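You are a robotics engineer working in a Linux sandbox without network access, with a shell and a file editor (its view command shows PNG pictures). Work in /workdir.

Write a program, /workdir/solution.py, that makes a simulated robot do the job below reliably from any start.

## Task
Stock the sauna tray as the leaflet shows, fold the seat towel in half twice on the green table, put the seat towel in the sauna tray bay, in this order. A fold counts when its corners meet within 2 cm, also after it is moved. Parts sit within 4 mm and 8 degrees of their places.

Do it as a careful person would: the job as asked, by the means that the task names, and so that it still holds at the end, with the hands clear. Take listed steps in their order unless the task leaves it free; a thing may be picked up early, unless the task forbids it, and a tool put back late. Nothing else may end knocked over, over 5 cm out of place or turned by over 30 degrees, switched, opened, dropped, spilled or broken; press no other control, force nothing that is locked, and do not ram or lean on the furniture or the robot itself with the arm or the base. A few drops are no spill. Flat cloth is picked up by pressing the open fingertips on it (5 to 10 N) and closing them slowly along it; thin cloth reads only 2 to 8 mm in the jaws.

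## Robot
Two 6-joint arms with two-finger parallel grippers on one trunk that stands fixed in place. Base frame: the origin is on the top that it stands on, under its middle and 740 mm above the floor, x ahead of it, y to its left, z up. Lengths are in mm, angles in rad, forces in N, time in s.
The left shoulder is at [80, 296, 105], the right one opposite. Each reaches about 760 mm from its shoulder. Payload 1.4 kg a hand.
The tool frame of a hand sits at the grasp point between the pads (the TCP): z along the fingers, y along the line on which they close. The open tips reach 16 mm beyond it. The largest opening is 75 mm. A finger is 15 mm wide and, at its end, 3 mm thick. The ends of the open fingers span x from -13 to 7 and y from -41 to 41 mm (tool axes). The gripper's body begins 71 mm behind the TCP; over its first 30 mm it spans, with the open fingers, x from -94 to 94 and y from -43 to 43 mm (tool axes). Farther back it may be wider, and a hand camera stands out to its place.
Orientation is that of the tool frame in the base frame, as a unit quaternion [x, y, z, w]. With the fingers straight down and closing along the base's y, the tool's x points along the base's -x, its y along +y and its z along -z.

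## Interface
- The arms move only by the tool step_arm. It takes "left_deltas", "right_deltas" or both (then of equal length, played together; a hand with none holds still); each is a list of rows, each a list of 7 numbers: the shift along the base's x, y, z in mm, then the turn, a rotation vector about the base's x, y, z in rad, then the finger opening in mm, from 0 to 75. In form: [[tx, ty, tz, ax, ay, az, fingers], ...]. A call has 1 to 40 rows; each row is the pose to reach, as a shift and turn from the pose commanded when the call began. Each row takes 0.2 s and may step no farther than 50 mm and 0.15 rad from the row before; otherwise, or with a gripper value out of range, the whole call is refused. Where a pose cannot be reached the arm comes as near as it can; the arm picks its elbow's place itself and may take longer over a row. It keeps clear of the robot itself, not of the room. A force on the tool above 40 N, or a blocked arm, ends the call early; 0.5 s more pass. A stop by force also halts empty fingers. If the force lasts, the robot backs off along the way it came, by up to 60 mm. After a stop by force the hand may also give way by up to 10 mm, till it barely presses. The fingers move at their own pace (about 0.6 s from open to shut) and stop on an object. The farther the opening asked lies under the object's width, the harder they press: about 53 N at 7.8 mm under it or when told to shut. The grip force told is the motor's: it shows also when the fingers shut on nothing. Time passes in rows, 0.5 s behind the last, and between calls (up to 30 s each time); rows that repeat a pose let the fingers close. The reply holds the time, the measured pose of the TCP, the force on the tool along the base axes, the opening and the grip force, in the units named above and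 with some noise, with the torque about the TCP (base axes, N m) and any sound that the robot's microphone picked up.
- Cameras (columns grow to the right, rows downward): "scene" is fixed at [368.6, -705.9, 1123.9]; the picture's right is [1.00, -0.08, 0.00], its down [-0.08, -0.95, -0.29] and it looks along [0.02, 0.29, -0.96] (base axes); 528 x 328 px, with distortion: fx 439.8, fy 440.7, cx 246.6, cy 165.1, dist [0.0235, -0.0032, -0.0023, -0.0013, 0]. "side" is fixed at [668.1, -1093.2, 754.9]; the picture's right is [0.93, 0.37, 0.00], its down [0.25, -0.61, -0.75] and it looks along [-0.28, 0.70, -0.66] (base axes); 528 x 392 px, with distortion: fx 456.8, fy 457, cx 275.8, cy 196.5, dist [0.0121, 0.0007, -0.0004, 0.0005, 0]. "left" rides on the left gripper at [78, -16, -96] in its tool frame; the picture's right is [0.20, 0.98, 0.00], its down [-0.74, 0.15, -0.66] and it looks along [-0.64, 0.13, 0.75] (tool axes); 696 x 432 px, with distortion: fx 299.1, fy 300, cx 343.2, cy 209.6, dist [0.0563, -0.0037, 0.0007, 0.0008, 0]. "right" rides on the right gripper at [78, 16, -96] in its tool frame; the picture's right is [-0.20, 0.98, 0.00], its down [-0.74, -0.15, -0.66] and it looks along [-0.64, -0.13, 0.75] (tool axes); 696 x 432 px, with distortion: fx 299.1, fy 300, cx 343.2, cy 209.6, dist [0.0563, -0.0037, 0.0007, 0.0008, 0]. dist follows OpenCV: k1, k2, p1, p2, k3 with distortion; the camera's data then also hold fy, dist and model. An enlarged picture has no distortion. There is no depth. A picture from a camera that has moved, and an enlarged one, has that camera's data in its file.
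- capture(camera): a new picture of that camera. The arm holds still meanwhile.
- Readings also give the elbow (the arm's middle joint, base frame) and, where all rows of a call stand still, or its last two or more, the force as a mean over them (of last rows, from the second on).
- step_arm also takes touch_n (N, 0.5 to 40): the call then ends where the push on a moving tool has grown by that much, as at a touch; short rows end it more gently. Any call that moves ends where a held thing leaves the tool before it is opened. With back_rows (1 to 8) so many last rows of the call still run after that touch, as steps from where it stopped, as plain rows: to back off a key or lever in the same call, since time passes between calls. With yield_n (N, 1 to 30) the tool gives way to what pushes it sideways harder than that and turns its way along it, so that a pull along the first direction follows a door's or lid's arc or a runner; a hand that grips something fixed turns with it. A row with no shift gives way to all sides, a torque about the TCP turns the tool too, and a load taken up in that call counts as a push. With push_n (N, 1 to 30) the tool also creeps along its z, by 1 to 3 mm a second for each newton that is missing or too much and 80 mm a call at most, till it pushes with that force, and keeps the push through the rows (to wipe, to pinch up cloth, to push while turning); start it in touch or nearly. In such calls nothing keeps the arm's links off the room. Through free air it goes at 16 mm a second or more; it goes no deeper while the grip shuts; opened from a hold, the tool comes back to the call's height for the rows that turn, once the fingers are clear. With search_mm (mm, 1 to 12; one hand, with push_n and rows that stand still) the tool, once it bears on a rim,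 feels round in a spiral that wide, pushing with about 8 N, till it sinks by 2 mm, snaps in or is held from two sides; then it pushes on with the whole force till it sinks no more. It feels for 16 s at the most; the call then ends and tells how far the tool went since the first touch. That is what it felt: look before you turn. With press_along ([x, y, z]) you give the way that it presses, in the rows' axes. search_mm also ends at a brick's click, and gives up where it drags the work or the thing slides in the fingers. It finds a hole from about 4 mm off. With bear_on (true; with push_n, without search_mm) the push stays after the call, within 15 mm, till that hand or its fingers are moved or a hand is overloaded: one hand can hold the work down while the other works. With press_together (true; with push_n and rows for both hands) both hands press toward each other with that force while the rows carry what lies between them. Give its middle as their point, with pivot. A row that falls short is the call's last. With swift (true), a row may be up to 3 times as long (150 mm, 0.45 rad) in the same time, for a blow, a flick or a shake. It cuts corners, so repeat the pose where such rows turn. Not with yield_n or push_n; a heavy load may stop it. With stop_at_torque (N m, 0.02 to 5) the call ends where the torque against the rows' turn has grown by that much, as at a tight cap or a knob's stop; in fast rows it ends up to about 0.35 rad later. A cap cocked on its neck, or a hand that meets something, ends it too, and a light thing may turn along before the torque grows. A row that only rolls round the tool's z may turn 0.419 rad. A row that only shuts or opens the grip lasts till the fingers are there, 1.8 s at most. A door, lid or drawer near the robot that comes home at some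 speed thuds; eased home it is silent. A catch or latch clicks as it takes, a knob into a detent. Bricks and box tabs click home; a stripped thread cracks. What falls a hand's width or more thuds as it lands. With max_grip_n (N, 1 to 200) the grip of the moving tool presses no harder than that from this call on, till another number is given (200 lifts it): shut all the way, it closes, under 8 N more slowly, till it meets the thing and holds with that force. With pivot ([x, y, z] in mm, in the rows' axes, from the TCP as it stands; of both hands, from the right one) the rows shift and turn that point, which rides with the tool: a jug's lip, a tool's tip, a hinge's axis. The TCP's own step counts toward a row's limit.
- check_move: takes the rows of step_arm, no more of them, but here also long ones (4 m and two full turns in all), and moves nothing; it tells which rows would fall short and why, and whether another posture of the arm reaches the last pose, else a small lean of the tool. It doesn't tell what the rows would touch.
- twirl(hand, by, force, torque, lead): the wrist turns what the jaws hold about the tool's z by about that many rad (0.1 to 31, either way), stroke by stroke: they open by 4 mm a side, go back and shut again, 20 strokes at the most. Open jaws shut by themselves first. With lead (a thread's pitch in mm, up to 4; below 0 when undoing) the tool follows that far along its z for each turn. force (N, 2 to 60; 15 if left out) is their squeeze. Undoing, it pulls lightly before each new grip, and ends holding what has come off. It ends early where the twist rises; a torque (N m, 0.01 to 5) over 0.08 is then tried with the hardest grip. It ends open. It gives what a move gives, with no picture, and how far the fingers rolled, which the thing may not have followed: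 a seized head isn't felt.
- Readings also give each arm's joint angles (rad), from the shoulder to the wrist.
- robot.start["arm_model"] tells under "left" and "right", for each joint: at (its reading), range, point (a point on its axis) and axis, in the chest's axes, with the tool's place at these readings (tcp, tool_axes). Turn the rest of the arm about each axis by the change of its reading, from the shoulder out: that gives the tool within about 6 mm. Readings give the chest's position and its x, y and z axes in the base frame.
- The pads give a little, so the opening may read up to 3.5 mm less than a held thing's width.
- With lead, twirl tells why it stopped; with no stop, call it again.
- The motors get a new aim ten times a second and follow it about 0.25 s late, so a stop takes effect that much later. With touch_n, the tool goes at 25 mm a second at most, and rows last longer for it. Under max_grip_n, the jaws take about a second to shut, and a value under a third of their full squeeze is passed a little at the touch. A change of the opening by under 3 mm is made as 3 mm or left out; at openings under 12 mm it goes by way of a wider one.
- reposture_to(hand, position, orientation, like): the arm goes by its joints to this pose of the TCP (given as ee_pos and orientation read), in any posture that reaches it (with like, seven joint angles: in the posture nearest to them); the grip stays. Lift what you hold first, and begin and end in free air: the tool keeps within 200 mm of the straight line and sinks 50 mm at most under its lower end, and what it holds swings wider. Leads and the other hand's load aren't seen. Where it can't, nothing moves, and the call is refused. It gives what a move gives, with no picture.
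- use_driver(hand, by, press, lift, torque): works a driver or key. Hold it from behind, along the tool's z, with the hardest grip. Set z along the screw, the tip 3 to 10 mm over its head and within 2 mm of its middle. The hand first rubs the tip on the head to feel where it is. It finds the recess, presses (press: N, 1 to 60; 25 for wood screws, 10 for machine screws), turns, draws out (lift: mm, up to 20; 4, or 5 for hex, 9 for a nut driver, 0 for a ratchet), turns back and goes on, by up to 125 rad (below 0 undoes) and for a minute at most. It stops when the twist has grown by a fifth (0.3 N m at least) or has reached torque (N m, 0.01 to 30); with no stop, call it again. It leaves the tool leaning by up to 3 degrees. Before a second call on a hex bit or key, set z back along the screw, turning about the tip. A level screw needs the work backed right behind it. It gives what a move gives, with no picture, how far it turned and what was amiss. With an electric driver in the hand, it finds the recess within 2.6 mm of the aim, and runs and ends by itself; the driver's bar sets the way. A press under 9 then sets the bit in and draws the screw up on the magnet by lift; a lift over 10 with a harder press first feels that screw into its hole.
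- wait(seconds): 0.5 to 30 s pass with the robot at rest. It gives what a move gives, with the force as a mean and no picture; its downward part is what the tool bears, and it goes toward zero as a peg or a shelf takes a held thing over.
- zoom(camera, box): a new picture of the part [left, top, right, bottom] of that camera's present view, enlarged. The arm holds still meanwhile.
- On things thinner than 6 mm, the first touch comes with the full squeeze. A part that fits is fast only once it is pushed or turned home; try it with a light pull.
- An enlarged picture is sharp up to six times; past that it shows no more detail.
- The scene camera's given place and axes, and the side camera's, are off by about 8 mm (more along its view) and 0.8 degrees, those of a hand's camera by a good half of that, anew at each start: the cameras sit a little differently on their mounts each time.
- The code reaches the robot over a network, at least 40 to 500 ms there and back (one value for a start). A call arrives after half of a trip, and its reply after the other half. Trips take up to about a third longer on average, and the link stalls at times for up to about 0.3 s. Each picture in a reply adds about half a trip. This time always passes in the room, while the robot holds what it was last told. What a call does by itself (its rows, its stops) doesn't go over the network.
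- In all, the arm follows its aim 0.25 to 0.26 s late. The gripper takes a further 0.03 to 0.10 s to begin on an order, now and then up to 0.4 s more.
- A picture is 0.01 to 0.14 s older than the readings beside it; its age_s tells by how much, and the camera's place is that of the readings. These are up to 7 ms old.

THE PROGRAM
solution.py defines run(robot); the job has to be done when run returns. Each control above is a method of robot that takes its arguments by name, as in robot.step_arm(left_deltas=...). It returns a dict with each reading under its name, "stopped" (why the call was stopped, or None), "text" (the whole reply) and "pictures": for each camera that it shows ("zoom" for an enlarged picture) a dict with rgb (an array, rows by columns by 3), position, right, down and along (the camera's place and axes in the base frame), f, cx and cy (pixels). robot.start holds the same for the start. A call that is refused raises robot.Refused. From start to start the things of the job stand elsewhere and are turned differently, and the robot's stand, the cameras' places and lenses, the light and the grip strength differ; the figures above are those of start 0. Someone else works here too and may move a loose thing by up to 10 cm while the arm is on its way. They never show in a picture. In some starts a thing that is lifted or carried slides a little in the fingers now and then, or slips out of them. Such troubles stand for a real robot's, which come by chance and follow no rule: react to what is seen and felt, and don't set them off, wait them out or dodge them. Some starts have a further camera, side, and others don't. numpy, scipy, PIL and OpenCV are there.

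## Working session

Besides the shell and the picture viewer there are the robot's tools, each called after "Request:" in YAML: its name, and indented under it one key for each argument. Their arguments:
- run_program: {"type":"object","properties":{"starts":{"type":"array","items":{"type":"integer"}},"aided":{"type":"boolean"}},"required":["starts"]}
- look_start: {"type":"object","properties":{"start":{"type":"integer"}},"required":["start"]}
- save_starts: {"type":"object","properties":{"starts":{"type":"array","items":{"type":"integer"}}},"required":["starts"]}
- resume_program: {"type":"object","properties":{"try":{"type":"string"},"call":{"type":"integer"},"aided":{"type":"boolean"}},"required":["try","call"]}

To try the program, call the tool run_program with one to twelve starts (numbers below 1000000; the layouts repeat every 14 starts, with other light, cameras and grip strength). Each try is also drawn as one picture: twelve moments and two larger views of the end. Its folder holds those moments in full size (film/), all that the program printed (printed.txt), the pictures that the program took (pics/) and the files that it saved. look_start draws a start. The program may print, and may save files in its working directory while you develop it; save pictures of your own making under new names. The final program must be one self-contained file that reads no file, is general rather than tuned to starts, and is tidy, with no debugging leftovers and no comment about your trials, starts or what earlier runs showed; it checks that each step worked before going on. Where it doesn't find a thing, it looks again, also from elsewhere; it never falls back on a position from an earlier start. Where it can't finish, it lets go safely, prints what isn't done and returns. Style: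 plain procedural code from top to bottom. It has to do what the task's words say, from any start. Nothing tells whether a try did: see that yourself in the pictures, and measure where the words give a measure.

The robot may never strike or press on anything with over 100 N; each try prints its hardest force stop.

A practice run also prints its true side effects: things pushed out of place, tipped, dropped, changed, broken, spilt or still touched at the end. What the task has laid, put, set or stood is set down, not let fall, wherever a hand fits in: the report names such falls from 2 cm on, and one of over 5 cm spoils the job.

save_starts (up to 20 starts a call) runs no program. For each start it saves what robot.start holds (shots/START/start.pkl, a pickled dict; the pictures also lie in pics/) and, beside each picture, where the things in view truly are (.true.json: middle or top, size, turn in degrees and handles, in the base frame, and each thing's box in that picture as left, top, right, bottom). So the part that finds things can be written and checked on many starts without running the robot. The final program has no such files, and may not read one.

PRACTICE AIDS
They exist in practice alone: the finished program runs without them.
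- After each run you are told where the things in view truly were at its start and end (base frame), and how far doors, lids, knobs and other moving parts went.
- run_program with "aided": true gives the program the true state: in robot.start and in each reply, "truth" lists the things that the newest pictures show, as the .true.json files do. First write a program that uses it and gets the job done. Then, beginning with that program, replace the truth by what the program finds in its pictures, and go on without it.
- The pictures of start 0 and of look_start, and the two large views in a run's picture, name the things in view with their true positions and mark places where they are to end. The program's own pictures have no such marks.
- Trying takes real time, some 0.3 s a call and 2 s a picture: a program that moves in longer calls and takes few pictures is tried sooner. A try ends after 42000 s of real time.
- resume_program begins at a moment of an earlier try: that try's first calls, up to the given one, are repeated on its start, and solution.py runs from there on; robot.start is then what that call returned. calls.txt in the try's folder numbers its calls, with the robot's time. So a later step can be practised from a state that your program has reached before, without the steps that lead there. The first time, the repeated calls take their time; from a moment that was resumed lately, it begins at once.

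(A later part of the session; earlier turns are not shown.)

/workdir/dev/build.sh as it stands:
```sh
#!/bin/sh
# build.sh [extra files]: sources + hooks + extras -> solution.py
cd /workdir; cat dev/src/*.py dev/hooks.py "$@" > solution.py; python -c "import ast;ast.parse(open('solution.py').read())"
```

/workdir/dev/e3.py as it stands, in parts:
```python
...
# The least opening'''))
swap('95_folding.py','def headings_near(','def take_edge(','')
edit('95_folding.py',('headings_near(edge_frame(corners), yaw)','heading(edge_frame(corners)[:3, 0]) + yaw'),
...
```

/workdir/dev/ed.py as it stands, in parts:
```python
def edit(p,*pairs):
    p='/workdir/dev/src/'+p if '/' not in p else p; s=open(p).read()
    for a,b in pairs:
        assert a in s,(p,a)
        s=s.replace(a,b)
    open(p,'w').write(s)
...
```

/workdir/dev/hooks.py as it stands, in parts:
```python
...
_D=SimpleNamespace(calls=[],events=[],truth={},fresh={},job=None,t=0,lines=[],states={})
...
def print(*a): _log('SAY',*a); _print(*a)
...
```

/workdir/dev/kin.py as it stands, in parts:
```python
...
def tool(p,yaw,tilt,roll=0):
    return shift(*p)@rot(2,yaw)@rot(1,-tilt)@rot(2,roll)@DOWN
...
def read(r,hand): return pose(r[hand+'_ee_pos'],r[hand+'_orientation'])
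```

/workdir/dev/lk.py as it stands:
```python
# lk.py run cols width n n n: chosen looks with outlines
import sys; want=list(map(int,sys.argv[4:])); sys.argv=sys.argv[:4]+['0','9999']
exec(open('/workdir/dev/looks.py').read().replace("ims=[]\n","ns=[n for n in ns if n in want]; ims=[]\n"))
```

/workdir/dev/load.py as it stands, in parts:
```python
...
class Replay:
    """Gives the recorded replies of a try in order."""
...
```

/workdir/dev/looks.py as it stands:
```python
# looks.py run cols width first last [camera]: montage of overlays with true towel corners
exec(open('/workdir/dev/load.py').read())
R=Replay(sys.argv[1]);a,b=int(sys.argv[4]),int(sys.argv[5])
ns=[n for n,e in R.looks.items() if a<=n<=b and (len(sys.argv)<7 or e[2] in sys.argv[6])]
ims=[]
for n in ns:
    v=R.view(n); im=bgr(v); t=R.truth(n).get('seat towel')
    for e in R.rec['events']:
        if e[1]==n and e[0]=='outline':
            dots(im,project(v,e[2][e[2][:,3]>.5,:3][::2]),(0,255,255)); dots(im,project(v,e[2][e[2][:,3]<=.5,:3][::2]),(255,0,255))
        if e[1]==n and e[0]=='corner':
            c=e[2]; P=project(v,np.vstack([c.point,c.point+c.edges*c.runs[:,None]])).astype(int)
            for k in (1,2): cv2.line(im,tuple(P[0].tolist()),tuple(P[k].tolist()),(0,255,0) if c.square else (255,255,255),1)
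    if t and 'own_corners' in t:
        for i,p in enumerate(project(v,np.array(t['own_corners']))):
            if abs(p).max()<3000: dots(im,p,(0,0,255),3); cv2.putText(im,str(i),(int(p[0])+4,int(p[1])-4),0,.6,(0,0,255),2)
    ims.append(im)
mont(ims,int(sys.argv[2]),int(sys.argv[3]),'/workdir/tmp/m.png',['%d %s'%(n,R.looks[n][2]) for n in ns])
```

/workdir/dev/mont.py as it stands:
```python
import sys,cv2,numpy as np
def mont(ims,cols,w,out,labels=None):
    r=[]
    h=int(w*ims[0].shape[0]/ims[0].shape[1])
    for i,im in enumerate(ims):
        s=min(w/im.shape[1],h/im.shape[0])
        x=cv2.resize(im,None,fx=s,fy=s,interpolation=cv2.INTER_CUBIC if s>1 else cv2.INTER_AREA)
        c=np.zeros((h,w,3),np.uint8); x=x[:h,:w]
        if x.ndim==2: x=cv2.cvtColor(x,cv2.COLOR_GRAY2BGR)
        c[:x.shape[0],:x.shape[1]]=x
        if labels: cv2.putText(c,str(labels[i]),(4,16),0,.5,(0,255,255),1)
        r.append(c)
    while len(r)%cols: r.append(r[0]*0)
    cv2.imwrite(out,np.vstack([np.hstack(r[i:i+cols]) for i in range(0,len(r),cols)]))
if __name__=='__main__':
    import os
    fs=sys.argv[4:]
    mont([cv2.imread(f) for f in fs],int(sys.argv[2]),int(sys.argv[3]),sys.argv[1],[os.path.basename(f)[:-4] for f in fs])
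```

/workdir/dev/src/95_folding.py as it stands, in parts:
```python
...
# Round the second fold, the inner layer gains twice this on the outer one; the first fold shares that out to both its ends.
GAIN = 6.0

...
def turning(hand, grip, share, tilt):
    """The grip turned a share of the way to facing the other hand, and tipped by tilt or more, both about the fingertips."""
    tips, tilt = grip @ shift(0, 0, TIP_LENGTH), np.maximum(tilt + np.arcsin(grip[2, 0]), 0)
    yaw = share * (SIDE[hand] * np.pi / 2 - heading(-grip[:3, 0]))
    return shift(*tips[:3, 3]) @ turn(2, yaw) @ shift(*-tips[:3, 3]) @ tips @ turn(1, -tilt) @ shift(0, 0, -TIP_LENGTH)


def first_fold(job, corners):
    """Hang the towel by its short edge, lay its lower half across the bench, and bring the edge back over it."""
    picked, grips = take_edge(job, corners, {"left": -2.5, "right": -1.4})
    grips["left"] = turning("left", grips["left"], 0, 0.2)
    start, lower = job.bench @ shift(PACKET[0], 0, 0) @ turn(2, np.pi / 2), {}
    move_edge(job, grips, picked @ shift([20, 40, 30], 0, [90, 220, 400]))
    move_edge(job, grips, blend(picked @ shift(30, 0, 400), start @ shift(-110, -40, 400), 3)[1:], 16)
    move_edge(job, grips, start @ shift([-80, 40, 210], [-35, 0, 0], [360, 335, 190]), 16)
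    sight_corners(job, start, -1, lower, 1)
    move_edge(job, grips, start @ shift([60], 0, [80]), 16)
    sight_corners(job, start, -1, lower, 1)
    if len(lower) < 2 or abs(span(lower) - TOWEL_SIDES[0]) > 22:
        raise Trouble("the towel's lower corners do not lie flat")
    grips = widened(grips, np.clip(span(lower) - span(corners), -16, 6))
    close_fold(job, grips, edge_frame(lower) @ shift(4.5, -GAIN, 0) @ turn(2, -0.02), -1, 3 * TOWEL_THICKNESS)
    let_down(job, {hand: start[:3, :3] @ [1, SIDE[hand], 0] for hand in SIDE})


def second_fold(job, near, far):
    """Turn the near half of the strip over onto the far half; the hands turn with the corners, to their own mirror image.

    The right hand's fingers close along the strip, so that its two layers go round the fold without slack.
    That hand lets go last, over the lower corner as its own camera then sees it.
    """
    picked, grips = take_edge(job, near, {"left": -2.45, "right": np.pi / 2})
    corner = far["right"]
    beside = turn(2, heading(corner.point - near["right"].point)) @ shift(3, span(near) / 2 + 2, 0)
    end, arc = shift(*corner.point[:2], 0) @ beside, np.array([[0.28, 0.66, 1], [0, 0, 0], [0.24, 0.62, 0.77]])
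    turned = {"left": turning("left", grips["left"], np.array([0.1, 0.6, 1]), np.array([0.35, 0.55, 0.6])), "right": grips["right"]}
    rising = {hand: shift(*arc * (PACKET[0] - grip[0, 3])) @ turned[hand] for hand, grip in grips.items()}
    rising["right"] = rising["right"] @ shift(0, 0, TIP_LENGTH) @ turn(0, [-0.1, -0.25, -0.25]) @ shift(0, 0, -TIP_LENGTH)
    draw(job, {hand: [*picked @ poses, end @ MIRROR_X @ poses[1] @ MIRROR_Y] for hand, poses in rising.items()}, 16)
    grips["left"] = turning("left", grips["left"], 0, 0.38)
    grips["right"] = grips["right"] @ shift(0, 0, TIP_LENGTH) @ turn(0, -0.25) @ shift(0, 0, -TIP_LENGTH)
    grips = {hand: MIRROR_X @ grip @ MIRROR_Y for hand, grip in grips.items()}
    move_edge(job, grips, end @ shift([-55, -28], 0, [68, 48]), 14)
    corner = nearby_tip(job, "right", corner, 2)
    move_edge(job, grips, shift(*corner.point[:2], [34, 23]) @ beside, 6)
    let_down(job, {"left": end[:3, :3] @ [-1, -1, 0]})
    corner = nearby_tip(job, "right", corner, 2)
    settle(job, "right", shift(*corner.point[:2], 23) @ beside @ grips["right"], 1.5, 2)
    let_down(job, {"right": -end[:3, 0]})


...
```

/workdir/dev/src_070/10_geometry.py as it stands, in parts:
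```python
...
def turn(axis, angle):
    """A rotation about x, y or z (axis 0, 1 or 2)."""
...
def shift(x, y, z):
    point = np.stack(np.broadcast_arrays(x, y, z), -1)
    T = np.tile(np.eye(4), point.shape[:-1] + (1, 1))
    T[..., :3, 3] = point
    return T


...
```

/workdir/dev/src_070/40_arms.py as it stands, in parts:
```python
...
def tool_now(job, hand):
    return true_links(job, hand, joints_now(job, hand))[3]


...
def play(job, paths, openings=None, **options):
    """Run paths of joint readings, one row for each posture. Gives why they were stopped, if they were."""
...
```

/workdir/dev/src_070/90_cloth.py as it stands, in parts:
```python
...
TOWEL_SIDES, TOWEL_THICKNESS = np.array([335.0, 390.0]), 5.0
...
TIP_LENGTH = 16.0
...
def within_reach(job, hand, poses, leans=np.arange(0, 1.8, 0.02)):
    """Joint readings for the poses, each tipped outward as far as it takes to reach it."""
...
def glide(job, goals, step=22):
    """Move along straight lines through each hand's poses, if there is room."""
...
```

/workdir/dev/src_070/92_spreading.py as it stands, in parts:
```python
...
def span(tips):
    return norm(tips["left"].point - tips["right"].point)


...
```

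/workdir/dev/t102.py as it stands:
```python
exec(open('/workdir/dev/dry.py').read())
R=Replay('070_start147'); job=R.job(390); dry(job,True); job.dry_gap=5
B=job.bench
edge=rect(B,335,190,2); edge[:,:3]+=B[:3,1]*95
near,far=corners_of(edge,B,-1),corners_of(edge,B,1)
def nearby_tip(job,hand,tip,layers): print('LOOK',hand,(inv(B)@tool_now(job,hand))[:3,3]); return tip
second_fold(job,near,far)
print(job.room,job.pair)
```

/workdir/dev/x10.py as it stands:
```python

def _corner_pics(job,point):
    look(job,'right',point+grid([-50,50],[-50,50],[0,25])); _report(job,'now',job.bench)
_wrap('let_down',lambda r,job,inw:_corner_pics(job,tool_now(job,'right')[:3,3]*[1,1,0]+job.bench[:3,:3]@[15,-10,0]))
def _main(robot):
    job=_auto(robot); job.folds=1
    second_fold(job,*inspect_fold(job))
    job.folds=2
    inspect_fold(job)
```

View /workdir/tmp/m.png

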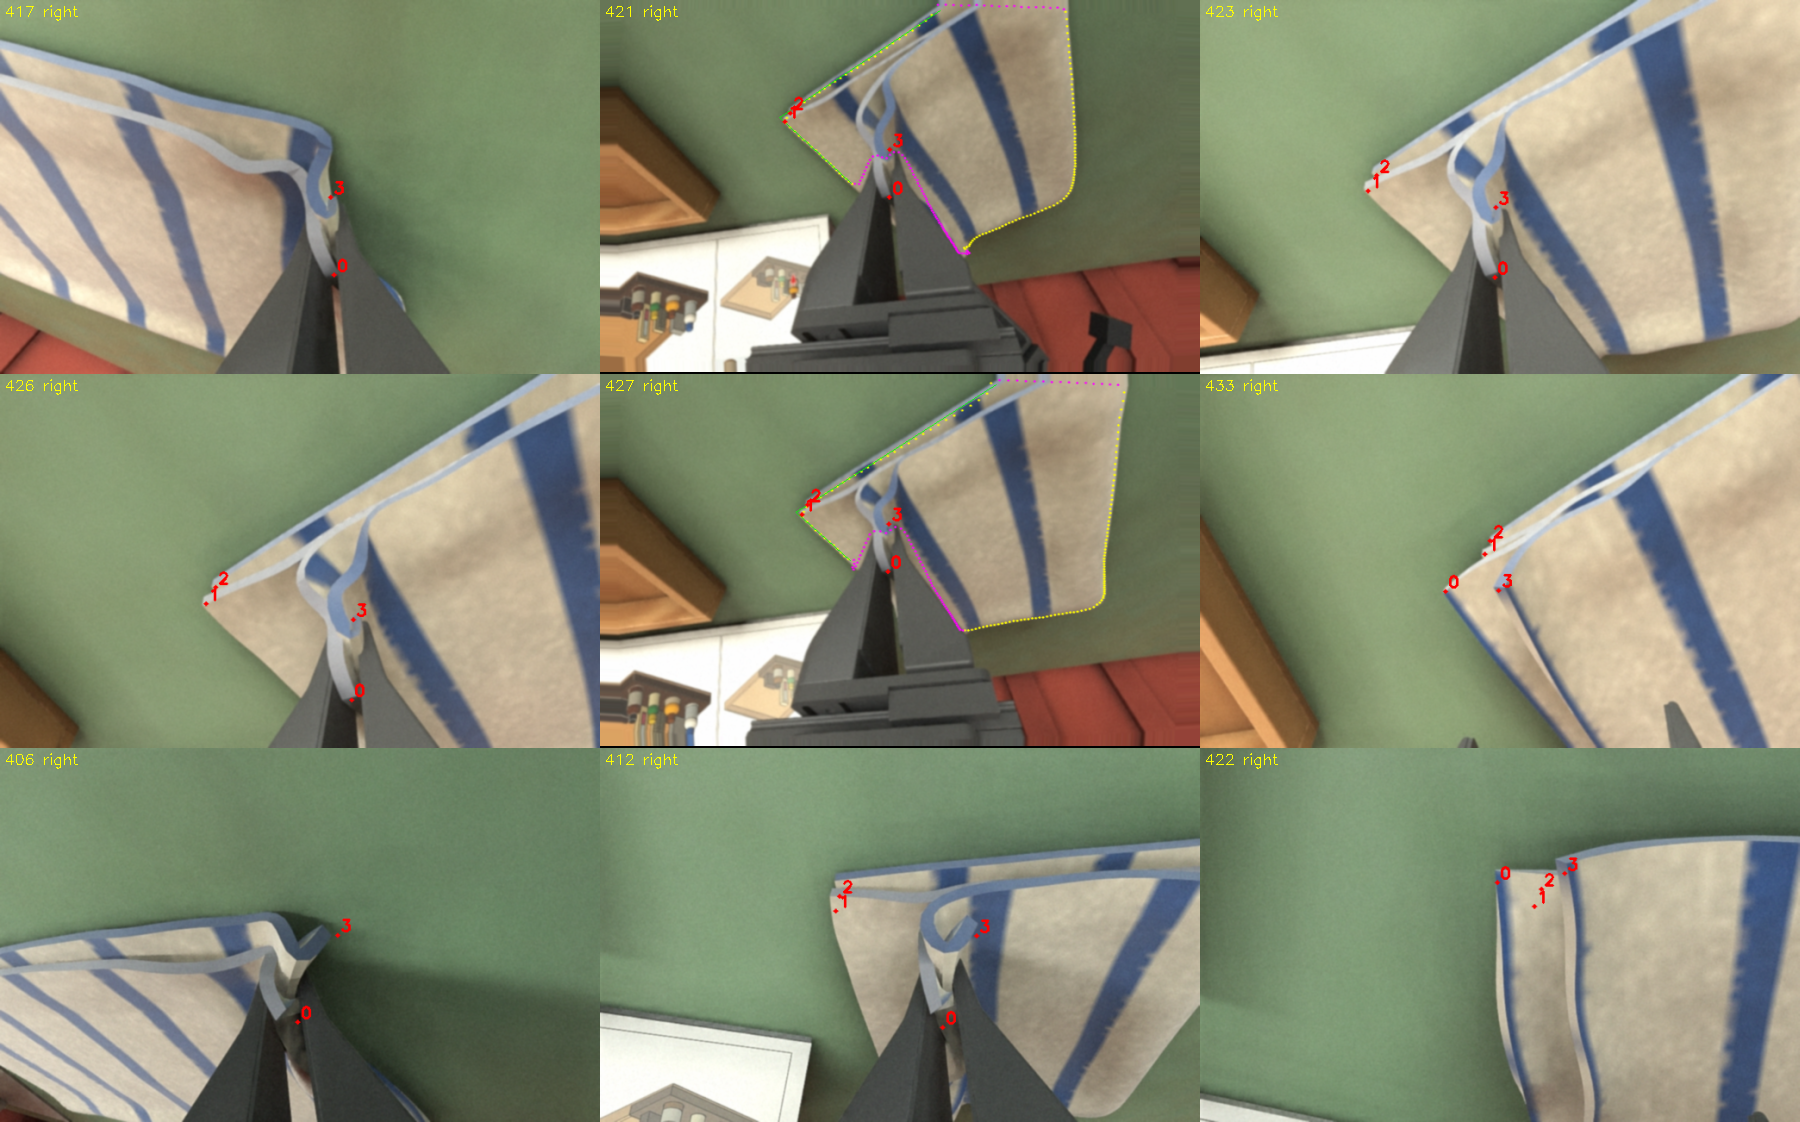

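```bash
cd /workdir; grep -H -E "STACK (fold2|bay)" runs/070*/log.txt | cut -c14-140; sed -n '/^405/,/^417/p' runs/073_start147/log.txt | grep step | cut -c1-150; grep -n "def tool_at" -A6 dev/src/*.py
```

```text
t146/log.txt:480 t1026 STACK fold2 -8 -9 3 | -6 -3 8 | 10 11 11 | 4 1 24 max 27
t146/log.txt:504 t1082 STACK bay -4 -4 9 | -9 -1 15 | 12 5 18 | 1 0 29 max 21
t147/log.txt:440 t724 STACK fold2 15 26 3 | -18 -15 3 | -12 -14 11 | 15 3 18 max 52
t147/log.txt:466 t770 STACK bay 23 11 9 | -27 4 23 | 17 -2 34 | -13 -13 37 max 51
t149/log.txt:526 t918 STACK fold2 -9 -7 3 | -4 -4 10 | 6 1 20 | 7 9 26 max 22
t149/log.txt:550 t962 STACK bay -9 -3 9 | -4 -2 16 | 4 -2 21 | 8 7 35 max 20
t151/log.txt:427 t827 STACK fold2 -8 -8 3 | 11 14 7 | -6 -5 8 | 3 -2 29 max 30
t151/log.txt:452 t879 STACK bay -6 -0 9 | 15 6 12 | -7 -0 15 | -2 -6 34 max 23
t153/log.txt:455 t838 STACK fold2 -4 -2 3 | 0 4 6 | 5 6 16 | -2 -8 24 max 15
t153/log.txt:481 t887 STACK bay -4 -1 9 | 4 0 15 | 8 5 23 | -8 -5 26 max 18
405 t647   step l 11 d -0.3 4.0 4.1 at 221 33 19 F 0 -1 0 gap 4.4 55.8  
406 t652   step r 20 d 482.5 154.5 -134.1 at 316 -401 198 F 1 1 1 gap 74.9 0.0  
407 t656   step r 16 d -175.3 270.8 -73.7 at 139 -130 125 F 0 0 0 gap 74.9 0.1  
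408 t657   step r 3 d 1.8 -0.1 -61.1 at 140 -132 63 F -1 2 -0 gap 74.9 0.1  
410 t660   step r 12 d 7.8 -0.4 -30.6 at 148 -132 33 F 0 0 1 gap 74.9 0.1  
411 t662   step r 8 d 0.0 0.0 0.0 at 148 -132 21 F 1 1 2 gap 74.9 0.1 {'push_n': 7} 
412 t664   step r 4 d 0.0 0.0 0.0 at 148 -133 21 F -1 1 7 gap 74.9 0.1 {'push_n': 7} 
413 t666   step r 11 d 26.4 -1.1 0.2 at 174 -134 21 F -1 -0 4 gap 13.8 6.2 {'push_n': 7} 
414 t668   step r 3 d 4.5 -0.5 1.5 at 180 -133 22 F -2 1 5 gap 7.3 25.2 {'max_grip_n': 200} 
415 t669   step r 1 d 0.0 0.0 0.0 at 181 -133 22 F -2 1 6 gap 7.0 32.1 {'max_grip_n': 40} 
416 t670   step r 1 d 0.0 0.0 0.0 at 181 -133 22 F -1 1 6 gap 6.2 55.9 {'max_grip_n': 200} 
dev/src/10_geometry.py:123:def tool_at(point, yaw, tilt, roll=0.0):
dev/src/10_geometry.py-124-    """Fingers down at a point, tipped forward by tilt towards the heading yaw, then rolled."""
dev/src/10_geometry.py-125-    point = np.asarray(point, float)
dev/src/10_geometry.py-126-    place = shift(point[..., 0], point[..., 1], point[..., 2])
dev/src/10_geometry.py-127-    return place @ turn(2, yaw) @ turn(1, -np.asarray(tilt)) @ turn(2, roll) @ DOWN
```

```bash
cd /workdir; cat >> dev/x10.py <<'EOF'
_ld=let_down
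def let_down(job,inwards):
    if list(inwards)!=['right']: return _ld(job,inwards)
    out=-inwards['right']; tool=tool_now(job,'right'); z=23 if _D.t<750 else 17
    tip=(tool@shift(0,0,16))[2,3]
    op=np.r_[np.linspace(14,44,4),[44]*10]; d=np.r_[(op[:4]-4)/2,np.linspace(24,75,10)]; dz=np.r_[0,0,0,0,np.linspace(0,z-tip,3),[z-tip]*7]
    P=shift(out[0]*d,out[1]*d,dz)@tool
    play(job,{'right':within_reach(job,'right',P[:4])},{'right':op[:4]}); _corner_pics(job,tool[:3,3]*[1,1,0]+20*out)
    play(job,{'right':within_reach(job,'right',P[4:])},{'right':op[4:]})
    glide(job,{'right':[shift(0,0,40)@P[-1]]},14)
    _corner_pics(job,tool[:3,3]*[1,1,0]+20*out)
EOF
sh dev/build.sh dev/xlib.py dev/x10.py
```

```text
(no output)
```

Request:
resume_program:
  try: "070_start147"
  call: 390
  aided: true

```text
start 147: the program ran to its end; ended at 708 s after 51 calls; force stops 0; side effects: none; picture: runs/075_start147/film.png
truly, at the start (base frame, mm): tar shampoo bottle middle [359.0, -279.0, 57.0], turned 29.0 degrees; lotion bottle middle [349.0, -385.0, 52.0], turned -66.0 degrees; birch scent bottle middle [234.0, -344.0, 49.0], turned -147.0 degrees; sauna honey bottle middle [148.0, -348.0, 40.0], turned -157.0 degrees; tar soap bar middle [287.0, -465.0, 35.0], turned 36.0 degrees; sauna sand timer middle [446.0, -292.0, 9.0], turned -32.0 degrees; nail brush middle [223.0, -458.0, 43.0], turned 60.0 degrees; pumice stone middle [261.0, -387.0, 38.0], turned 59.0 degrees; seat towel middle [279.0, -169.0, 21.0], its own corners [[249.0, -160.0, 3.0], [154.0, -158.0, 5.0], [246.0, -286.0, 5.0], [402.0, -49.0, 3.0]], 30% lying open; green table top [375.0, -191.0, 0.0], turned -45.0 degrees; sauna tray bay top [541.0, -463.0, 5.0],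 turned -45.0 degrees; sauna tray middle [502.0, -502.0, 15.0], turned -45.0 degrees
truly, at the end (base frame, mm): tar shampoo bottle middle [466.0, -675.0, 63.0], turned -2.0 degrees; lotion bottle middle [331.0, -539.0, 58.0], turned -96.0 degrees; birch scent bottle middle [421.0, -630.0, 55.0], turned 18.0 degrees; sauna honey bottle middle [378.0, -585.0, 46.0], turned 95.0 degrees; tar soap bar middle [506.0, -627.0, 41.0], turned -45.0 degrees; sauna sand timer middle [459.0, -581.0, 71.0], turned -45.0 degrees; nail brush middle [418.0, -540.0, 49.0], turned -45.0 degrees; pumice stone middle [374.0, -498.0, 44.0], turned 135.0 degrees; seat towel middle [398.0, -149.0, 13.0], its own corners [[444.0, -266.0, 20.0], [426.0, -265.0, 8.0], [423.0, -264.0, 3.0], [427.0, -261.0, 30.0]], 27% lying open; green table top [375.0, -191.0, 0.0], turned -45.0 degrees; sauna tray bay top [541.0, -463.0, 5.0], turned -45.0 degrees
resuming 070_start147 (np.float64(1.0944607643293986), 388)
439 t708 END cpu 2 rss 212 8
```

Request:
resume_program:
  try: "070_start151"
  call: 378
  aided: true

```text
start 151: the program ran to its end; ended at 819 s after 54 calls; force stops 0; side effects: none; picture: runs/076_start151/film.png
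truly, at the start (base frame, mm): tar shampoo bottle middle [280.0, -460.0, 57.0], turned -133.0 degrees; lotion bottle middle [419.0, -204.0, 52.0], turned -52.0 degrees; birch scent bottle middle [304.0, -328.0, 49.0], turned 95.0 degrees; sauna honey bottle middle [175.0, -342.0, 40.0], turned 51.0 degrees; tar soap bar middle [350.0, -264.0, 35.0], turned -135.0 degrees; sauna sand timer middle [374.0, -346.0, 9.0], turned -49.0 degrees; nail brush middle [199.0, -427.0, 43.0], turned -88.0 degrees; pumice stone middle [234.0, -389.0, 38.0], turned -64.0 degrees; seat towel middle [276.0, -142.0, 21.0], its own corners [[243.0, -131.0, 3.0], [152.0, -144.0, 4.0], [249.0, -253.0, 4.0], [352.0, -19.0, 3.0]], 28% lying open; green table top [375.0, -191.0, 0.0], turned -45.0 degrees; sauna tray bay top [541.0, -463.0, 5.0], turned -45.0 degrees; sauna tray middle [502.0, -502.0, 15.0], turned -45.0 degrees
truly, at the end (base frame, mm): tar shampoo bottle middle [467.0, -675.0, 63.0], turned -104.0 degrees; lotion bottle middle [331.0, -538.0, 58.0], turned -112.0 degrees; birch scent bottle middle [422.0, -628.0, 55.0], turned -70.0 degrees; sauna honey bottle middle [378.0, -584.0, 46.0], turned -40.0 degrees; tar soap bar middle [504.0, -629.0, 41.0], turned 135.0 degrees; sauna sand timer middle [459.0, -583.0, 71.0], turned -45.0 degrees; nail brush middle [418.0, -540.0, 49.0], turned -45.0 degrees; pumice stone middle [373.0, -497.0, 44.0], turned -45.0 degrees; seat towel middle [395.0, -142.0, 13.0], its own corners [[438.0, -261.0, 14.0], [432.0, -255.0, 8.0], [429.0, -257.0, 3.0], [420.0, -264.0, 26.0]], 27% lying open; green table top [375.0, -191.0, 0.0], turned -45.0 degrees; sauna tray bay top [541.0, -463.0, 5.0], turned -45.0 degrees
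resuming 070_start151 (np.float64(1.1472135955000033), 376)
430 t817 END cpu 3 rss 195 8
```

```bash
cd /workdir; for d in runs/07[56]*; do tac $d/log.txt | sed '/ CLOSER/q' | tac | grep -v -E " corner| outline" | cut -c1-130; done
```

```text
427 t689 CLOSER
428 t691   step r 1 d -1.2 -1.6 0.1 at 402 -227 43 F 1 2 -0 gap 6.2 56.2  
429 t692   step r 4 d 18.3 -7.3 -0.0 at 417 -235 44 F -2 0 -0 gap 44.2 0.1  
430 t692 STACK now 4 -9 3 | 7 -7 10 | -10 5 50 | -0 12 53 max 21
431 t695   step r 10 d 54.0 -19.8 -5.5 at 471 -257 39 F -2 0 -1 gap 44.2 0.1  
432 t696   step r 3 d -0.1 2.0 39.4 at 471 -256 76 F -1 -1 -1 gap 44.2 0.0  
433 t696 STACK now -6 -3 3 | -3 -3 8 | 14 4 20 | -4 1 30 max 21
433 t696 INSPECT_FOLD
434 t700   step l 16 d -326.3 244.2 182.1 at 166 198 290 F -1 0 0 gap 44.5 0.0  
435 t704   step r 20 d -338.7 -427.4 164.5 at 133 -680 241 F 1 -2 1 gap 44.2 0.0  
436 t708   step r 12 d -301.5 125.1 90.6 at -169 -556 331 F -0 1 -2 gap 44.2 0.1  
438 t708 SIDES 167 176 204 185
438 t708 STACK fold2 -6 -3 3 | -3 -3 8 | 14 4 20 | -4 1 30 max 21
439 t708 PEEK  TRUE 444 -266 20 | 426 -265 8 | 423 -264 3 | 427 -261 30 open 0.27
439 t708 END cpu 2 rss 212 8
417 t795 CLOSER
418 t797   step r 1 d 5.9 1.5 -0.1 at 394 -229 47 F -1 1 0 gap 7.5 41.5  
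419 t798   step r 1 d 2.6 2.9 0.6 at 397 -227 46 F 1 0 0 gap 7.5 42.0  
420 t799   step r 4 d 18.7 -7.7 0.0 at 416 -234 47 F -1 -0 -1 gap 44.1 0.1  
421 t799 STACK now 1 2 3 | 2 4 8 | 5 2 30 | -8 -8 32 max 16
422 t803   step r 10 d 50.1 -22.0 -12.2 at 465 -256 36 F -1 0 -0 gap 44.1 0.1  
423 t804   step r 3 d 1.3 -0.4 39.6 at 467 -256 74 F -1 0 -1 gap 44.1 0.1  
424 t804 STACK now -2 2 3 | 0 5 8 | 8 2 14 | -7 -8 26 max 18
424 t804 INSPECT_FOLD
425 t808   step l 15 d -327.9 232.2 176.6 at 168 199 289 F 1 1 0 gap 44.4 0.0  
426 t813   step r 20 d -276.7 -410.1 145.4 at 190 -666 218 F -1 -1 -1 gap 44.1 0.1  
427 t817   step r 16 d -358.6 110.6 113.8 at -167 -556 332 F -0 -1 0 gap 44.1 0.1  
429 t817 SIDES 159 180 203 193
429 t817 STACK fold2 -2 2 3 | 0 5 8 | 8 2 14 | -7 -8 26 max 18
430 t817 PEEK  TRUE 438 -261 14 | 432 -255 8 | 429 -257 3 | 420 -264 26 open 0.27
430 t817 END cpu 3 rss 195 8
```

```bash
cd /workdir; python dev/lk.py 075_start147 3 600 430 433 439; cp tmp/m.png tmp/a.png; python dev/lk.py 076_start151 3 600 421 424 430; python -c "
import cv2,numpy as np
cv2.imwrite('tmp/m.png',np.vstack([cv2.imread('tmp/a.png'),cv2.imread('tmp/m.png')]))"
```

```text
(no output)
```

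View /workdir/tmp/m.png

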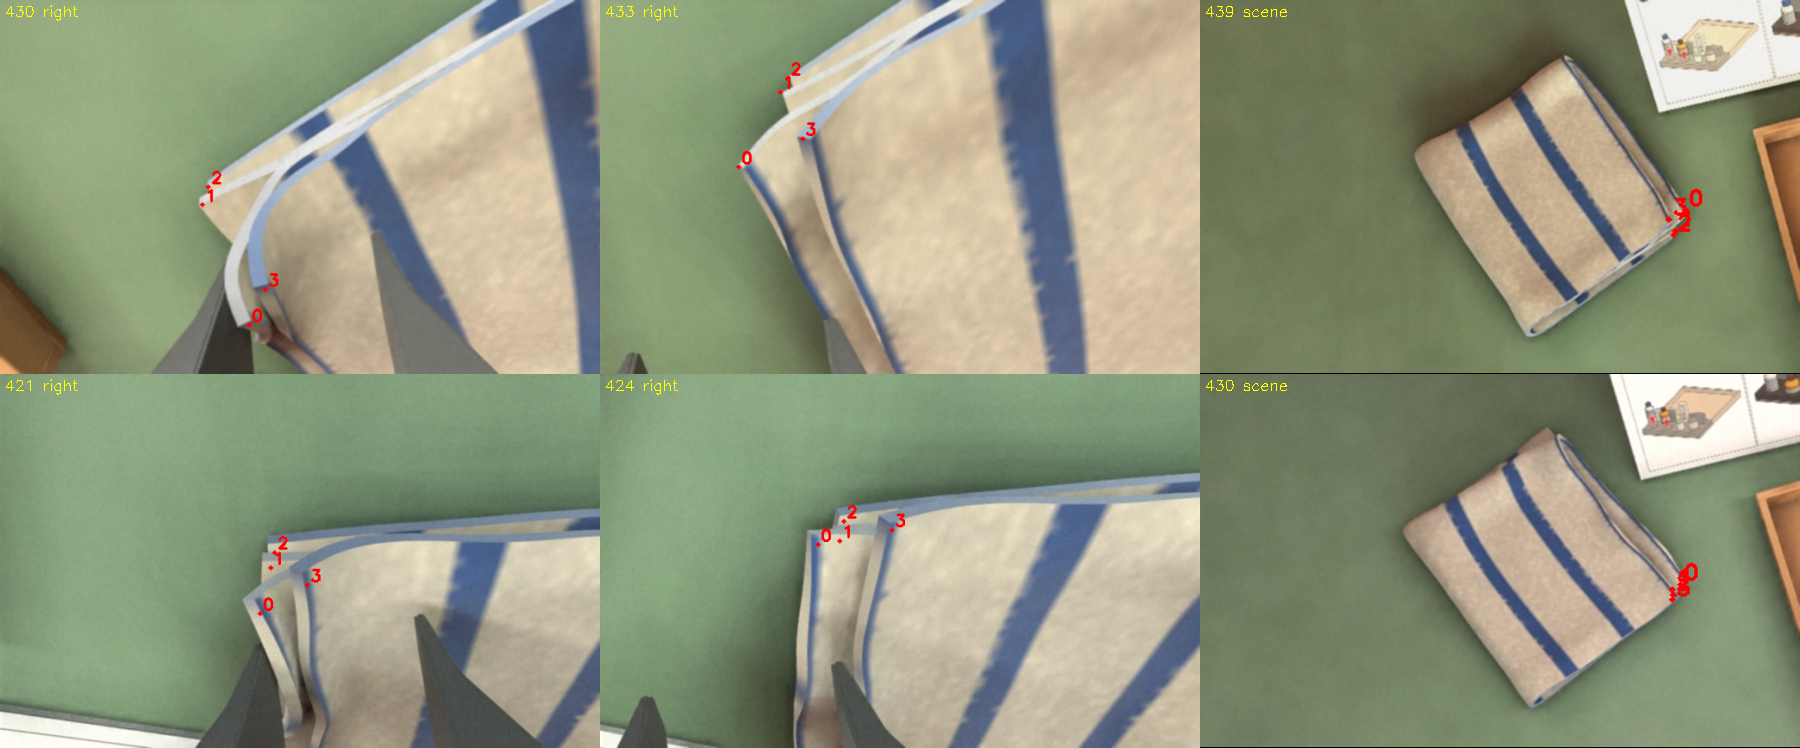

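```bash
cd /workdir/dev && python - <<'EOF'
from ed import *
edit('95_folding.py',('''def second_fold(job, near, far):''','''def swayed(grip, angle):
    return grip @ shift(0, 0, TIP_LENGTH) @ turn(0, angle) @ shift(0, 0, -TIP_LENGTH)


def stroke_out(job, hand, outward):
    """Open the fingers outward, and stroke the packet's upturned edge flat with the inner one."""
    tool, lengths = tool_now(job, hand), np.linspace(5, 75, 14)
    drops = np.interp(lengths, [22, 35], [0, 3.8 * TOWEL_THICKNESS - (tool @ shift(0, 0, TIP_LENGTH))[2, 3]])
    poses = shift(*np.outer(outward[:2], lengths), drops) @ tool
    play(job, {hand: within_reach(job, hand, poses)}, {hand: np.minimum(4 + 2 * lengths, 44)})
    glide(job, {hand: [shift(0, 0, 50) @ poses[-1]]}, 14)


def second_fold(job, near, far):'''),
('''    rising["right"] = rising["right"] @ shift(0, 0, TIP_LENGTH) @ turn(0, [-0.1, -0.25, -0.25]) @ shift(0, 0, -TIP_LENGTH)
''',''),
(''', "right": grips["right"]}
''',''',
              "right": swayed(grips["right"], [-0.1, -0.25, -0.25])}
'''),
('''    grips["left"] = turning("left", grips["left"], 0, 0.38)
    grips["right"] = grips["right"] @ shift(0, 0, TIP_LENGTH) @ turn(0, -0.25) @ shift(0, 0, -TIP_LENGTH)
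''','''    grips = {"left": turning("left", grips["left"], 0, 0.38), "right": turned["right"][-1]}
'''),
('let_down(job, {"right": -end[:3, 0]})','stroke_out(job, "right", end[:3, 0])'),
('shift(3, span(near) / 2 + 2, 0)','shift(1, span(near) / 2 + 7, 0)'),
('GAIN = 6.0','GAIN = 11.0'),('shift(4.5, -GAIN, 0)','shift(1.5, -GAIN, 0)'))
EOF
python t102.py | tail -5; cat src/70_grasps.py; sed -n '110,170p' src/50_planning.py
```

```text
6 l [500. -34. 108.] lean 42 room 43 pair 55
LOOK right [292.78  30.09  44.66]
14 r [ 473. -234.   35.] lean 12 room 29 pair 79
4 r [ 473. -234.   85.] lean 12 room 34 pair 85
15.542388916015625 26.589256


# ---------------------------------------------------------------- choosing grasps

PICK_PLAY, RELEASE_PLAY = 16, 12


def grasps_of(name):
    """The ways to take a part: tool poses in its frame, the widths between the pads, and how much each is worth."""
    part = PARTS[name]
    top = part.size[2] - (32 if part.round else 8)
    sides = np.arange(1 if part.round else 4 // len(part.turns)) * np.pi / 2
    side, tilt, height, offset = grid(sides, np.radians(np.arange(-180, 180, 6)), np.arange(top, 10, -8), [-1, 0, 1]).T
    across = abs(np.sin(side)) > 0.5
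    width, face = np.where(across, *part.size[:2]), np.where(across, *part.size[1::-1])
    wide = (face > 38) & (not part.round)
    tools = turn(2, side) @ shift(offset * np.where(wide, face / 2 - 11, 20.5 - face / 2), 0, height) @ turn(1, -tilt) @ DOWN
    body = moved(tools, np.vstack(hand_spheres("right", 0)[4:]))
    fits = (distance(body, [part_solid(name, np.eye(4))]) > 10) & ((offset == 0) | wide | (offset * np.sin(tilt) < -0.6))
    worth = -2.0 * across - 1.5 * abs(offset) - 0.06 * abs(height - 0.6 * part.size[2])
    return SimpleNamespace(tool=tools[fits], width=width[fits], worth=worth[fits])


def some(grasps, chosen):
    return SimpleNamespace(**{key: values[chosen] for key, values in vars(grasps).items()})


def backed_off(tool, length):
    return tool @ shift(0, 0, -np.asarray(length))


def raised(tool, height):
    """The right tool's pose so much higher; close to the arm's foot, also further from that."""
    outward = (tool[..., :3, 3] - arm_foot("right")) * [1, 1, 0]
    way = unit(outward) * np.clip(1.5 - norm(outward, axis=-1, keepdims=True) / 100, 0, 0.5) + [0, 0, 1]
    return shift(*np.moveaxis(height * way, -1, 0)) @ tool


def rate_grasps(job, name, grasps, poses, play_room, solids):
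    """For each pose of the part and each grasp, the best tool pose and a score for the room that it has.

    The hand has to come along its fingers, open by play_room, and rise or sink with the part.
    """
    tools = poses[:, None, None] @ turn(2, PARTS[name].turns)[:, None] @ grasps.tool
    q = joints_for(job, "right", tools)
    scores = np.full(tools.shape[:3], -np.inf)
    at = np.nonzero((joint_room(q) > 0.06) & (q[..., 1] > -0.8) & (abs(q[..., 4] - np.pi / 2) < 1.25) & (tools[..., 2, 2] < 0.15))
    room = np.full(len(at[0]), 16.0)
    for back, up in ((0, 0), (0, 38), (55, 0), (28, 0), (0, 19)):
        for width in set(grasps.width):
            i = np.nonzero((room > 0) & (grasps.width[at[2]] == width))[0]
            if len(i):
                way = joints_for(job, "right", raised(backed_off(tools[at][i], back), up))
                room[i] = np.minimum(room[i], clearance(job, "right", way, min(width + play_room * (up == 0), 75), solids))
    strain = 3 * abs(q[at][:, 4] - np.pi / 2) + 0.7 * abs(q[at][:, 5])
    strain += 4 * (joint_room(joints_for(job, "right", raised(tools[at], 65))) < 0)
    scores[at] = np.where(room > 3, room - strain, -np.inf)
    best = scores.argmax(1)[:, None]
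    return np.take_along_axis(tools, best[..., None, None], 1)[:, 0], np.take_along_axis(scores, best, 1)[:, 0]


def rate_picks(job, name, grasps, *ignored):
    tools, scores = rate_grasps(job, name, grasps, job.poses[name][None], PICK_PLAY, solids_but(job, name, *ignored))
    lever = norm((tools[0, :, :3, 3] - middle_of(PARTS[name], job.poses[name]))[:, :2], axis=1)
    q = joints_for(job, "right", tools[0])
    failed = sum(abs(q - barred).max(1) < 0.2 for barred in job.barred)
    return tools[0], scores[0] - 0.05 * lever - 6 * failed


def rate_insertions(job, name, grasps, *ignored):
    """Like rate_grasps, for the pocket; the hand camera has to see the part's foot."""
    tools, scores = rate_grasps(job, name, grasps, pocket_pose(job, name)[None], RELEASE_PLAY, solids_but(job, name, *ignored))
    foot = inv(grasps.tool @ mount(job, "right"))[:, :3, 3]
    slope = foot[:, 1] / np.maximum(foot[:, 2], 1)
    tilt = np.arccos(np.clip(-grasps.tool[:, 2, 2], -1, 1))
    return tools[0], np.where((slope > -0.55) & (slope < -0.1), scores[0] - 2 * tilt, -np.inf)


def both(a, b):
    """The score of two things that both have to go well."""
    return 0.8 * np.minimum(a, b) + 0.2 * np.maximum(a, b)


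def best_few(scores, count):
    return np.argsort(-scores)[:min(count, np.isfinite(scores).sum())]


def flattened(job, name, pose):
    """The nearest pose in which the part rests squarely on what is under it."""
    part = PARTS[name]
    axis = abs(pose[2, :3]).argmax()
    up = np.eye(3)[axis] * np.sign(pose[2, axis]) if axis == 2 or not part.round else unit(pose[2, :3] * [1, 1, 0])
    rest = to_pose(np.r_[0, 0, 0, Rotation.align_vectors([0, 0, 1], pose[:3, :3] @ up)[0].as_rotvec()]) @ pose
    middle = middle_of(part, pose)
    rest[:3, 3] += [*middle[:2], ground(job, middle) + part.size[axis] / 2] - middle_of(part, rest)
    return rest


def free_spots(job, name, stance, shunned):
    """Some poses on the open table or in the bay, well away from the shunned solids, where the part can be set down."""
    part = PARTS[name]
    places = places_round(arm_foot("right"), 570, 15)
    places[:, 2] = ground(job, places)
    within = abs(norm(places[:, :2] - arm_foot("right")[:2], axis=1) - 355) < 215
    places = places[within & (on_table(job, places) > 70) & (places[:, 2] <= TRAY_FLOOR) & (places[:, 0] > 50)]
    stance = shift(*-middle_of(part, stance) * [1, 1, 0] - [0, 0, apply(stance, part.pieces[0])[:, 2].min()]) @ stance
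    poses = shift(*job.rng.choice(places, 2500).T) @ turn(2, job.rng.uniform(0, 2 * np.pi, 2500)) @ stance
    skin = moved(poses, np.c_[part.skin[::9, :3], np.zeros(len(part.skin[::9]))])
    return poses[(distance(skin, solids_but(job, name)) > 25) & (distance(skin, shunned) > 110)][:400]


def rate_relays(job, name, grasps, takers, onward, spots):
    """For each of the takers, where best to set the part down for a grasp that has a good onward score."""
    tools, scores = np.zeros_like(grasps.tool), np.full(len(onward), -np.inf)
    seconds, solids = best_few(onward, 12), solids_but(job, name)
    if len(seconds) and len(takers) and len(spots):
        again = both(rate_grasps(job, name, some(grasps, seconds), spots, PICK_PLAY, solids)[1], onward[seconds]).max(1)
        kept = np.argsort(-again)[:6000 // len(takers)]
        sets, set_scores = rate_grasps(job, name, some(grasps, takers), spots[kept], PICK_PLAY, solids)
        total = both(set_scores + grasps.worth[takers], again[kept, None]) - 1 - 4 * (spots[kept, :1, 3] < 60)
        tools[takers], scores[takers] = sets[total.argmax(0), np.arange(len(takers))], total.max(0)
    return tools, scores


def plan_move(job, name, shunned=(), held=None):
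    """The grasp and tool poses that take a part to its pocket, or else to a spot where it can be taken better.

    With solids to shun, the part is only to be moved out of their way. With held, the grasp is already made.
    """
    grasps = grasps_of(name)
    if held is None:
        pose = job.poses[name]
        picks, pick_scores = rate_picks(job, name, grasps)
    else:
        pose = tool_now(job, "right") @ held
        grasps.tool[0], grasps.width[0], grasps.worth[0] = inv(held), round(gap(job, "right")) + 2, 0
        picks, pick_scores = pose @ grasps.tool, np.where(np.arange(len(grasps.tool)), -np.inf, 10)
    places, direct = rate_insertions(job, name, grasps)
    direct, takers = direct + grasps.worth, best_few(pick_scores + grasps.worth, 40)
    options = [] if shunned else [(places, direct, True)]
    for stage in range(4):
        if options and max(both(pick_scores, scores).max() for _, scores, _ in options) > min(6, direct.max() - 2) - 2 * stage:
            break
        upright = free_spots(job, name, np.eye(4), shunned)
        if stage % 2 == 0 or pose[2, 2] > 0.9:
            options.append((*rate_relays(job, name, grasps, takers, direct, upright), False))
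        else:
            lying = flattened(job, name, pose)
            tools = shift(0, 0, -ground(job, lying[:3, 3])) @ lying @ turn(2, PARTS[name].turns)[:, None] @ grasps.tool
            from_above = np.nonzero(((tools[..., 2, 2] < -0.6) & (tools[..., 2, 3] > 15)).any(0) & (grasps.tool[:, 2, 2] < 0.1))[0]
            standing = rate_relays(job, name, grasps, job.rng.permutation(from_above)[:80], direct, upright)[1]
            options.append((*rate_relays(job, name, grasps, takers, standing, free_spots(job, name, lying, shunned)), False))
    places, scores, pocket = max(options, key=lambda option: both(pick_scores, option[1]).max())
    i = both(pick_scores, scores).argmax()
    return SimpleNamespace(name=name, score=both(pick_scores, scores)[i], grasp=grasps.tool[i], width=grasps.width[i],
                           pick=picks[i], rest=places[i] @ inv(grasps.tool[i]), pocket=pocket)


def plan_step(job, name):
    """The next move towards stocking a part: its own, or that of a neighbour that leaves the arm no room."""
    grasps = grasps_of(name)
    loose = [other for other in job.poses if other != name and other not in job.stocked]
    for rate, least in ((rate_insertions, 0), (rate_picks, 2)):
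        now = rate(job, name, grasps)[1].max()
        enough = min(rate(job, name, grasps, *loose)[1].max() - 1, 7) if now < least else now
        if enough > now + 2:
            in_the_way = set(loose)
            for other in loose:
                if rate(job, name, grasps, *in_the_way - {other})[1].max() > enough:
                    in_the_way.remove(other)
            for other in sorted(in_the_way):
                aside = plan_move(job, other, [part_solid(each, job.poses[each]) for each in (name, other)])
                if aside.score > now:
                    return aside
    plan = plan_move(job, name)
    if not np.isfinite(plan.score):
        raise Trouble(f"the hand has no way to take the {name}")
    return plan
        weights = best * rng.uniform(0.7, 1, (50 if spread else 1, 1, 1))
        weights += spread * rng.normal(size=weights.shape) * [[1], [0.5], [0.3]]
        weights[0] = best
        paths = np.array([stations(path) for path in line + bends @ weights])
        paths, gone = paths[..., :6], paths[..., 6]
        wanted = np.minimum(np.minimum(ends[0] + 0.25 * gone, ends[1] + 0.25 * (gone[:, -1:] - gone)), 28)
        room = clearance(job, hand, paths, opening, solids, load)
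        lack = np.maximum(wanted - room, 0) + 3 * np.maximum(np.minimum(wanted, 8) - room, 0)
        tool = true_links(job, hand, paths)[3][..., :3, 3]
        risk = np.maximum(tool[..., 2] - 320, 0) / 10 + (0 if load is None else np.maximum(40 - on_table(job, tool), 0) / 5)
        i = ((lack ** 2 + risk ** 2).sum(1) + 300 * (weights ** 2).sum((1, 2))).argmin()
        best, enough = weights[i], 25 if attempt == 0 else 6 if attempt == 25 else 16
        if (attempt == 0 or attempt % 4 == 1 < attempt) and (room[i] > np.minimum(wanted[i] - 4, enough)).all():
            if clearance(job, hand, paced({hand: paths[i]}, 8)[hand], opening, solids, load).min() > min(*ends, 8) - 2.5:
                return paths[i]
    raise Trouble(f"no free way for the {hand} arm")


def travel(job, hand, goal, opening=None, load=None):
    """Take the arm to a posture; an opening is made on the way."""
    wide = max(gap(job, hand), opening or 0)
    path = route(job, hand, joints_now(job, hand), goal, wide, solids_but(job), load)
    follow(job, {hand: path}, 33, None if opening is None else {hand: opening})


def outlook(cameras, points):
    """How well hand cameras see the points: all of them past the shut fingers, and from steeply above."""
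    x, y, z = np.moveaxis(apply(inv(cameras), points), -1, 0)
    free = np.minimum.reduce([1.05 * z - abs(x), y + 0.66 * z, np.maximum(abs(x) - 0.12 * z, 0) - 0.1 * z - y])
    seen = np.minimum(free / 60, 0.3)
    return seen.mean(1) + seen.min(1) + unit(cameras[:, None, :3, 3] - points)[..., 2].mean(1)


def viewpoints(job, hand, point, near, far, spread=None):
    """Postures in which the hand is well clear and its camera sees a point past the fingers.

    With points that are spread round it, only those that overlook them well are given, the best first.
    """
    low, high, count = [-0.7, -0.6, -1.1, near, -0.3, -0.5], [0.7, 1.0, 1.1, far, 0.3, -0.2], 2500
    if spread is not None:
        low, high, count = [-0.7, -0.6, -1.9, near, -0.65, -0.45], [0.7, 1.2, 1.9, far, 0.65, -0.1], 20000
    yaw, tilt, roll, reach, column, row = np.random.default_rng(1).uniform(low, high, (count, 6)).T
    tools = tool_at(np.zeros((count, 3)), heading(point - arm_foot(hand)) + yaw, tilt, roll)
    sight_line = reach[:, None] * unit(np.c_[column, row, np.ones(count)])
    tools[:, :3, 3] = point - apply(tools @ mount(job, hand), sight_line[:, None])[:, 0]
    q = joints_for(job, hand, tools)
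    usable = (joint_room(q) > 0.1) & (q[:, 1] > -0.6) & (tools[:, 2, 3] > 140)
    q = q[usable]
    if spread is not None:
        q = q[np.argsort(-outlook(tools[usable] @ mount(job, hand), spread))[:600]]
    room = clearance(job, hand, q, 75, solids_but(job))
    q = q[room > np.clip(room.max(initial=0) - 8, 10, 35)]
    if not len(q):
        raise Trouble(f"the {hand} camera can't get a view")
    return q


def nearest(postures, q):
    return postures[abs(postures - q).max(1).argmin()]
```

```bash
cd /workdir; grep -E "STOCK|PLAN|FIND_PARTS|LOOK_OVER|seated|SAY" runs/070_start148/log.txt | awk '{printf "%s:%s ", $1, substr($0, index($0,$3))}' | cut -c1-2500; echo; grep " locate" runs/070_start148/log.txt | awk '{n=$6" "$7; c[n]++} END{for(k in c) print k,c[k]}'
```

```text
13:FIND_PARTS scene 68:STOCK pumice stone 68:LOOK_OVER pumice stone 80:FIND_PARTS scene 100:FIND_PARTS right 113:FIND_PARTS right 127:FIND_PARTS right 140:FIND_PARTS right 153:FIND_PARTS right 166:FIND_PARTS right 179:FIND_PARTS right 193:FIND_PARTS right 209:PLAN honey bottle relay 10 t0 h48 w41 222:LOOK_OVER pumice stone 234:FIND_PARTS scene 255:FIND_PARTS right 268:FIND_PARTS right 282:FIND_PARTS right 295:FIND_PARTS right 308:FIND_PARTS right 321:FIND_PARTS right 333:FIND_PARTS right 347:FIND_PARTS right 363:PLAN pumice stone relay 7 t-23 h27 w42 377:LOOK_OVER pumice stone 389:FIND_PARTS scene 410:FIND_PARTS right 423:FIND_PARTS right 438:FIND_PARTS right 451:FIND_PARTS right 464:FIND_PARTS right 477:FIND_PARTS right 489:FIND_PARTS right 502:FIND_PARTS right 518:PLAN pumice stone pocket 14 t18 h67 w20 538:seated pumice stone 2.16 1.46 538:STOCK nail brush 538:LOOK_OVER nail brush 548:FIND_PARTS scene 569:PLAN nail brush pocket 7 t-17 h77 w34 598:seated nail brush 1.64 1.29 598:STOCK soap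 598:LOOK_OVER soap 600:PLAN soap relay 9 t0 h54 w50 615:LOOK_OVER soap 617:PLAN soap pocket 8 t30 h62 w24 637:seated soap 2.21 1.31 637:STOCK sand timer 637:LOOK_OVER sand timer 639:PLAN sand timer relay 6 t90 h74 w30 652:LOOK_OVER sand timer 654:PLAN sand timer relay 8 t72 h82 w30 669:LOOK_OVER sand timer 671:PLAN sand timer pocket 14 t24 h82 w18 690:seated sand timer 1.81 1.56 690:STOCK tar bottle 690:LOOK_OVER tar bottle 692:PLAN tar bottle pocket 14 t36 h81 w38 710:seated tar bottle 1.39 0.83 710:STOCK birch bottle 710:LOOK_OVER birch bottle 712:PLAN birch bottle pocket 13 t-23 h58 w29 731:seated birch bottle 1.63 0.70 731:STOCK honey bottle 731:LOOK_OVER honey bottle 734:PLAN honey bottle pocket 7 t-5 h48 w41 755:seated honey bottle 1.94 0.41 755:STOCK lotion bottle 755:LOOK_OVER lotion bottle 757:PLAN lotion bottle pocket 15 t0 h71 w34 777:seated lotion bottle 1.83 0.98 

leaflet col 4
sand timer 15
birch bottle 691
honey bottle 14
pumice stone 16
tar bottle 37
tray col 14
soap col 20
nail brush 11
lotion bottle 15
```

```bash
cd /workdir; grep " locate" runs/070_start148/log.txt | grep birch | awk '{e=sqrt($(NF-2)^2+$(NF-1)^2+$NF^2); if (e<25 && $(NF-3)=="err") print}' | cut -c1-130 | awk 'NR%3==1' | head -30; python - <<'EOF'
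exec(open('/workdir/dev/load.py').read())
R=Replay('070_start148'); print([ (t['name'],t['centre']) for t in R.start['truth'] if 'bottle' in t['name']])
EOF
```

```text
108 t96   locate 108 right birch bottle col 0.36 share 0.52 moved -0.6 -0.1 -0.4 | -0.2 -0.1 -0.4 err 1.4 2.1 -0.4
419 t339   locate 419 right birch bottle col 0.37 share 0.47 moved -1.5 -0.5 -0.4 | -0.2 -0.1 -0.4 err 0.4 1.7 -0.4
566 t438   locate 566 scene birch bottle col 0.36 share 0.69 moved 0.3 -0.5 -0.0 | -0.0 0.2 0.1 err 2.5 1.5 -0.0
714 t716   locate 714 right birch bottle col 0.50 share 0.75 moved -3.7 0.7 0.0 | 0.3 -0.0 -0.3 err -2.1 -0.0 -0.8
[('tar shampoo bottle', [317.0, -431.0, 57.0]), ('lotion bottle', [381.0, -381.0, 52.0]), ('birch scent bottle', [232.0, -488.0, 49.0]), ('sauna honey bottle', [282.0, -367.0, 40.0])]
```

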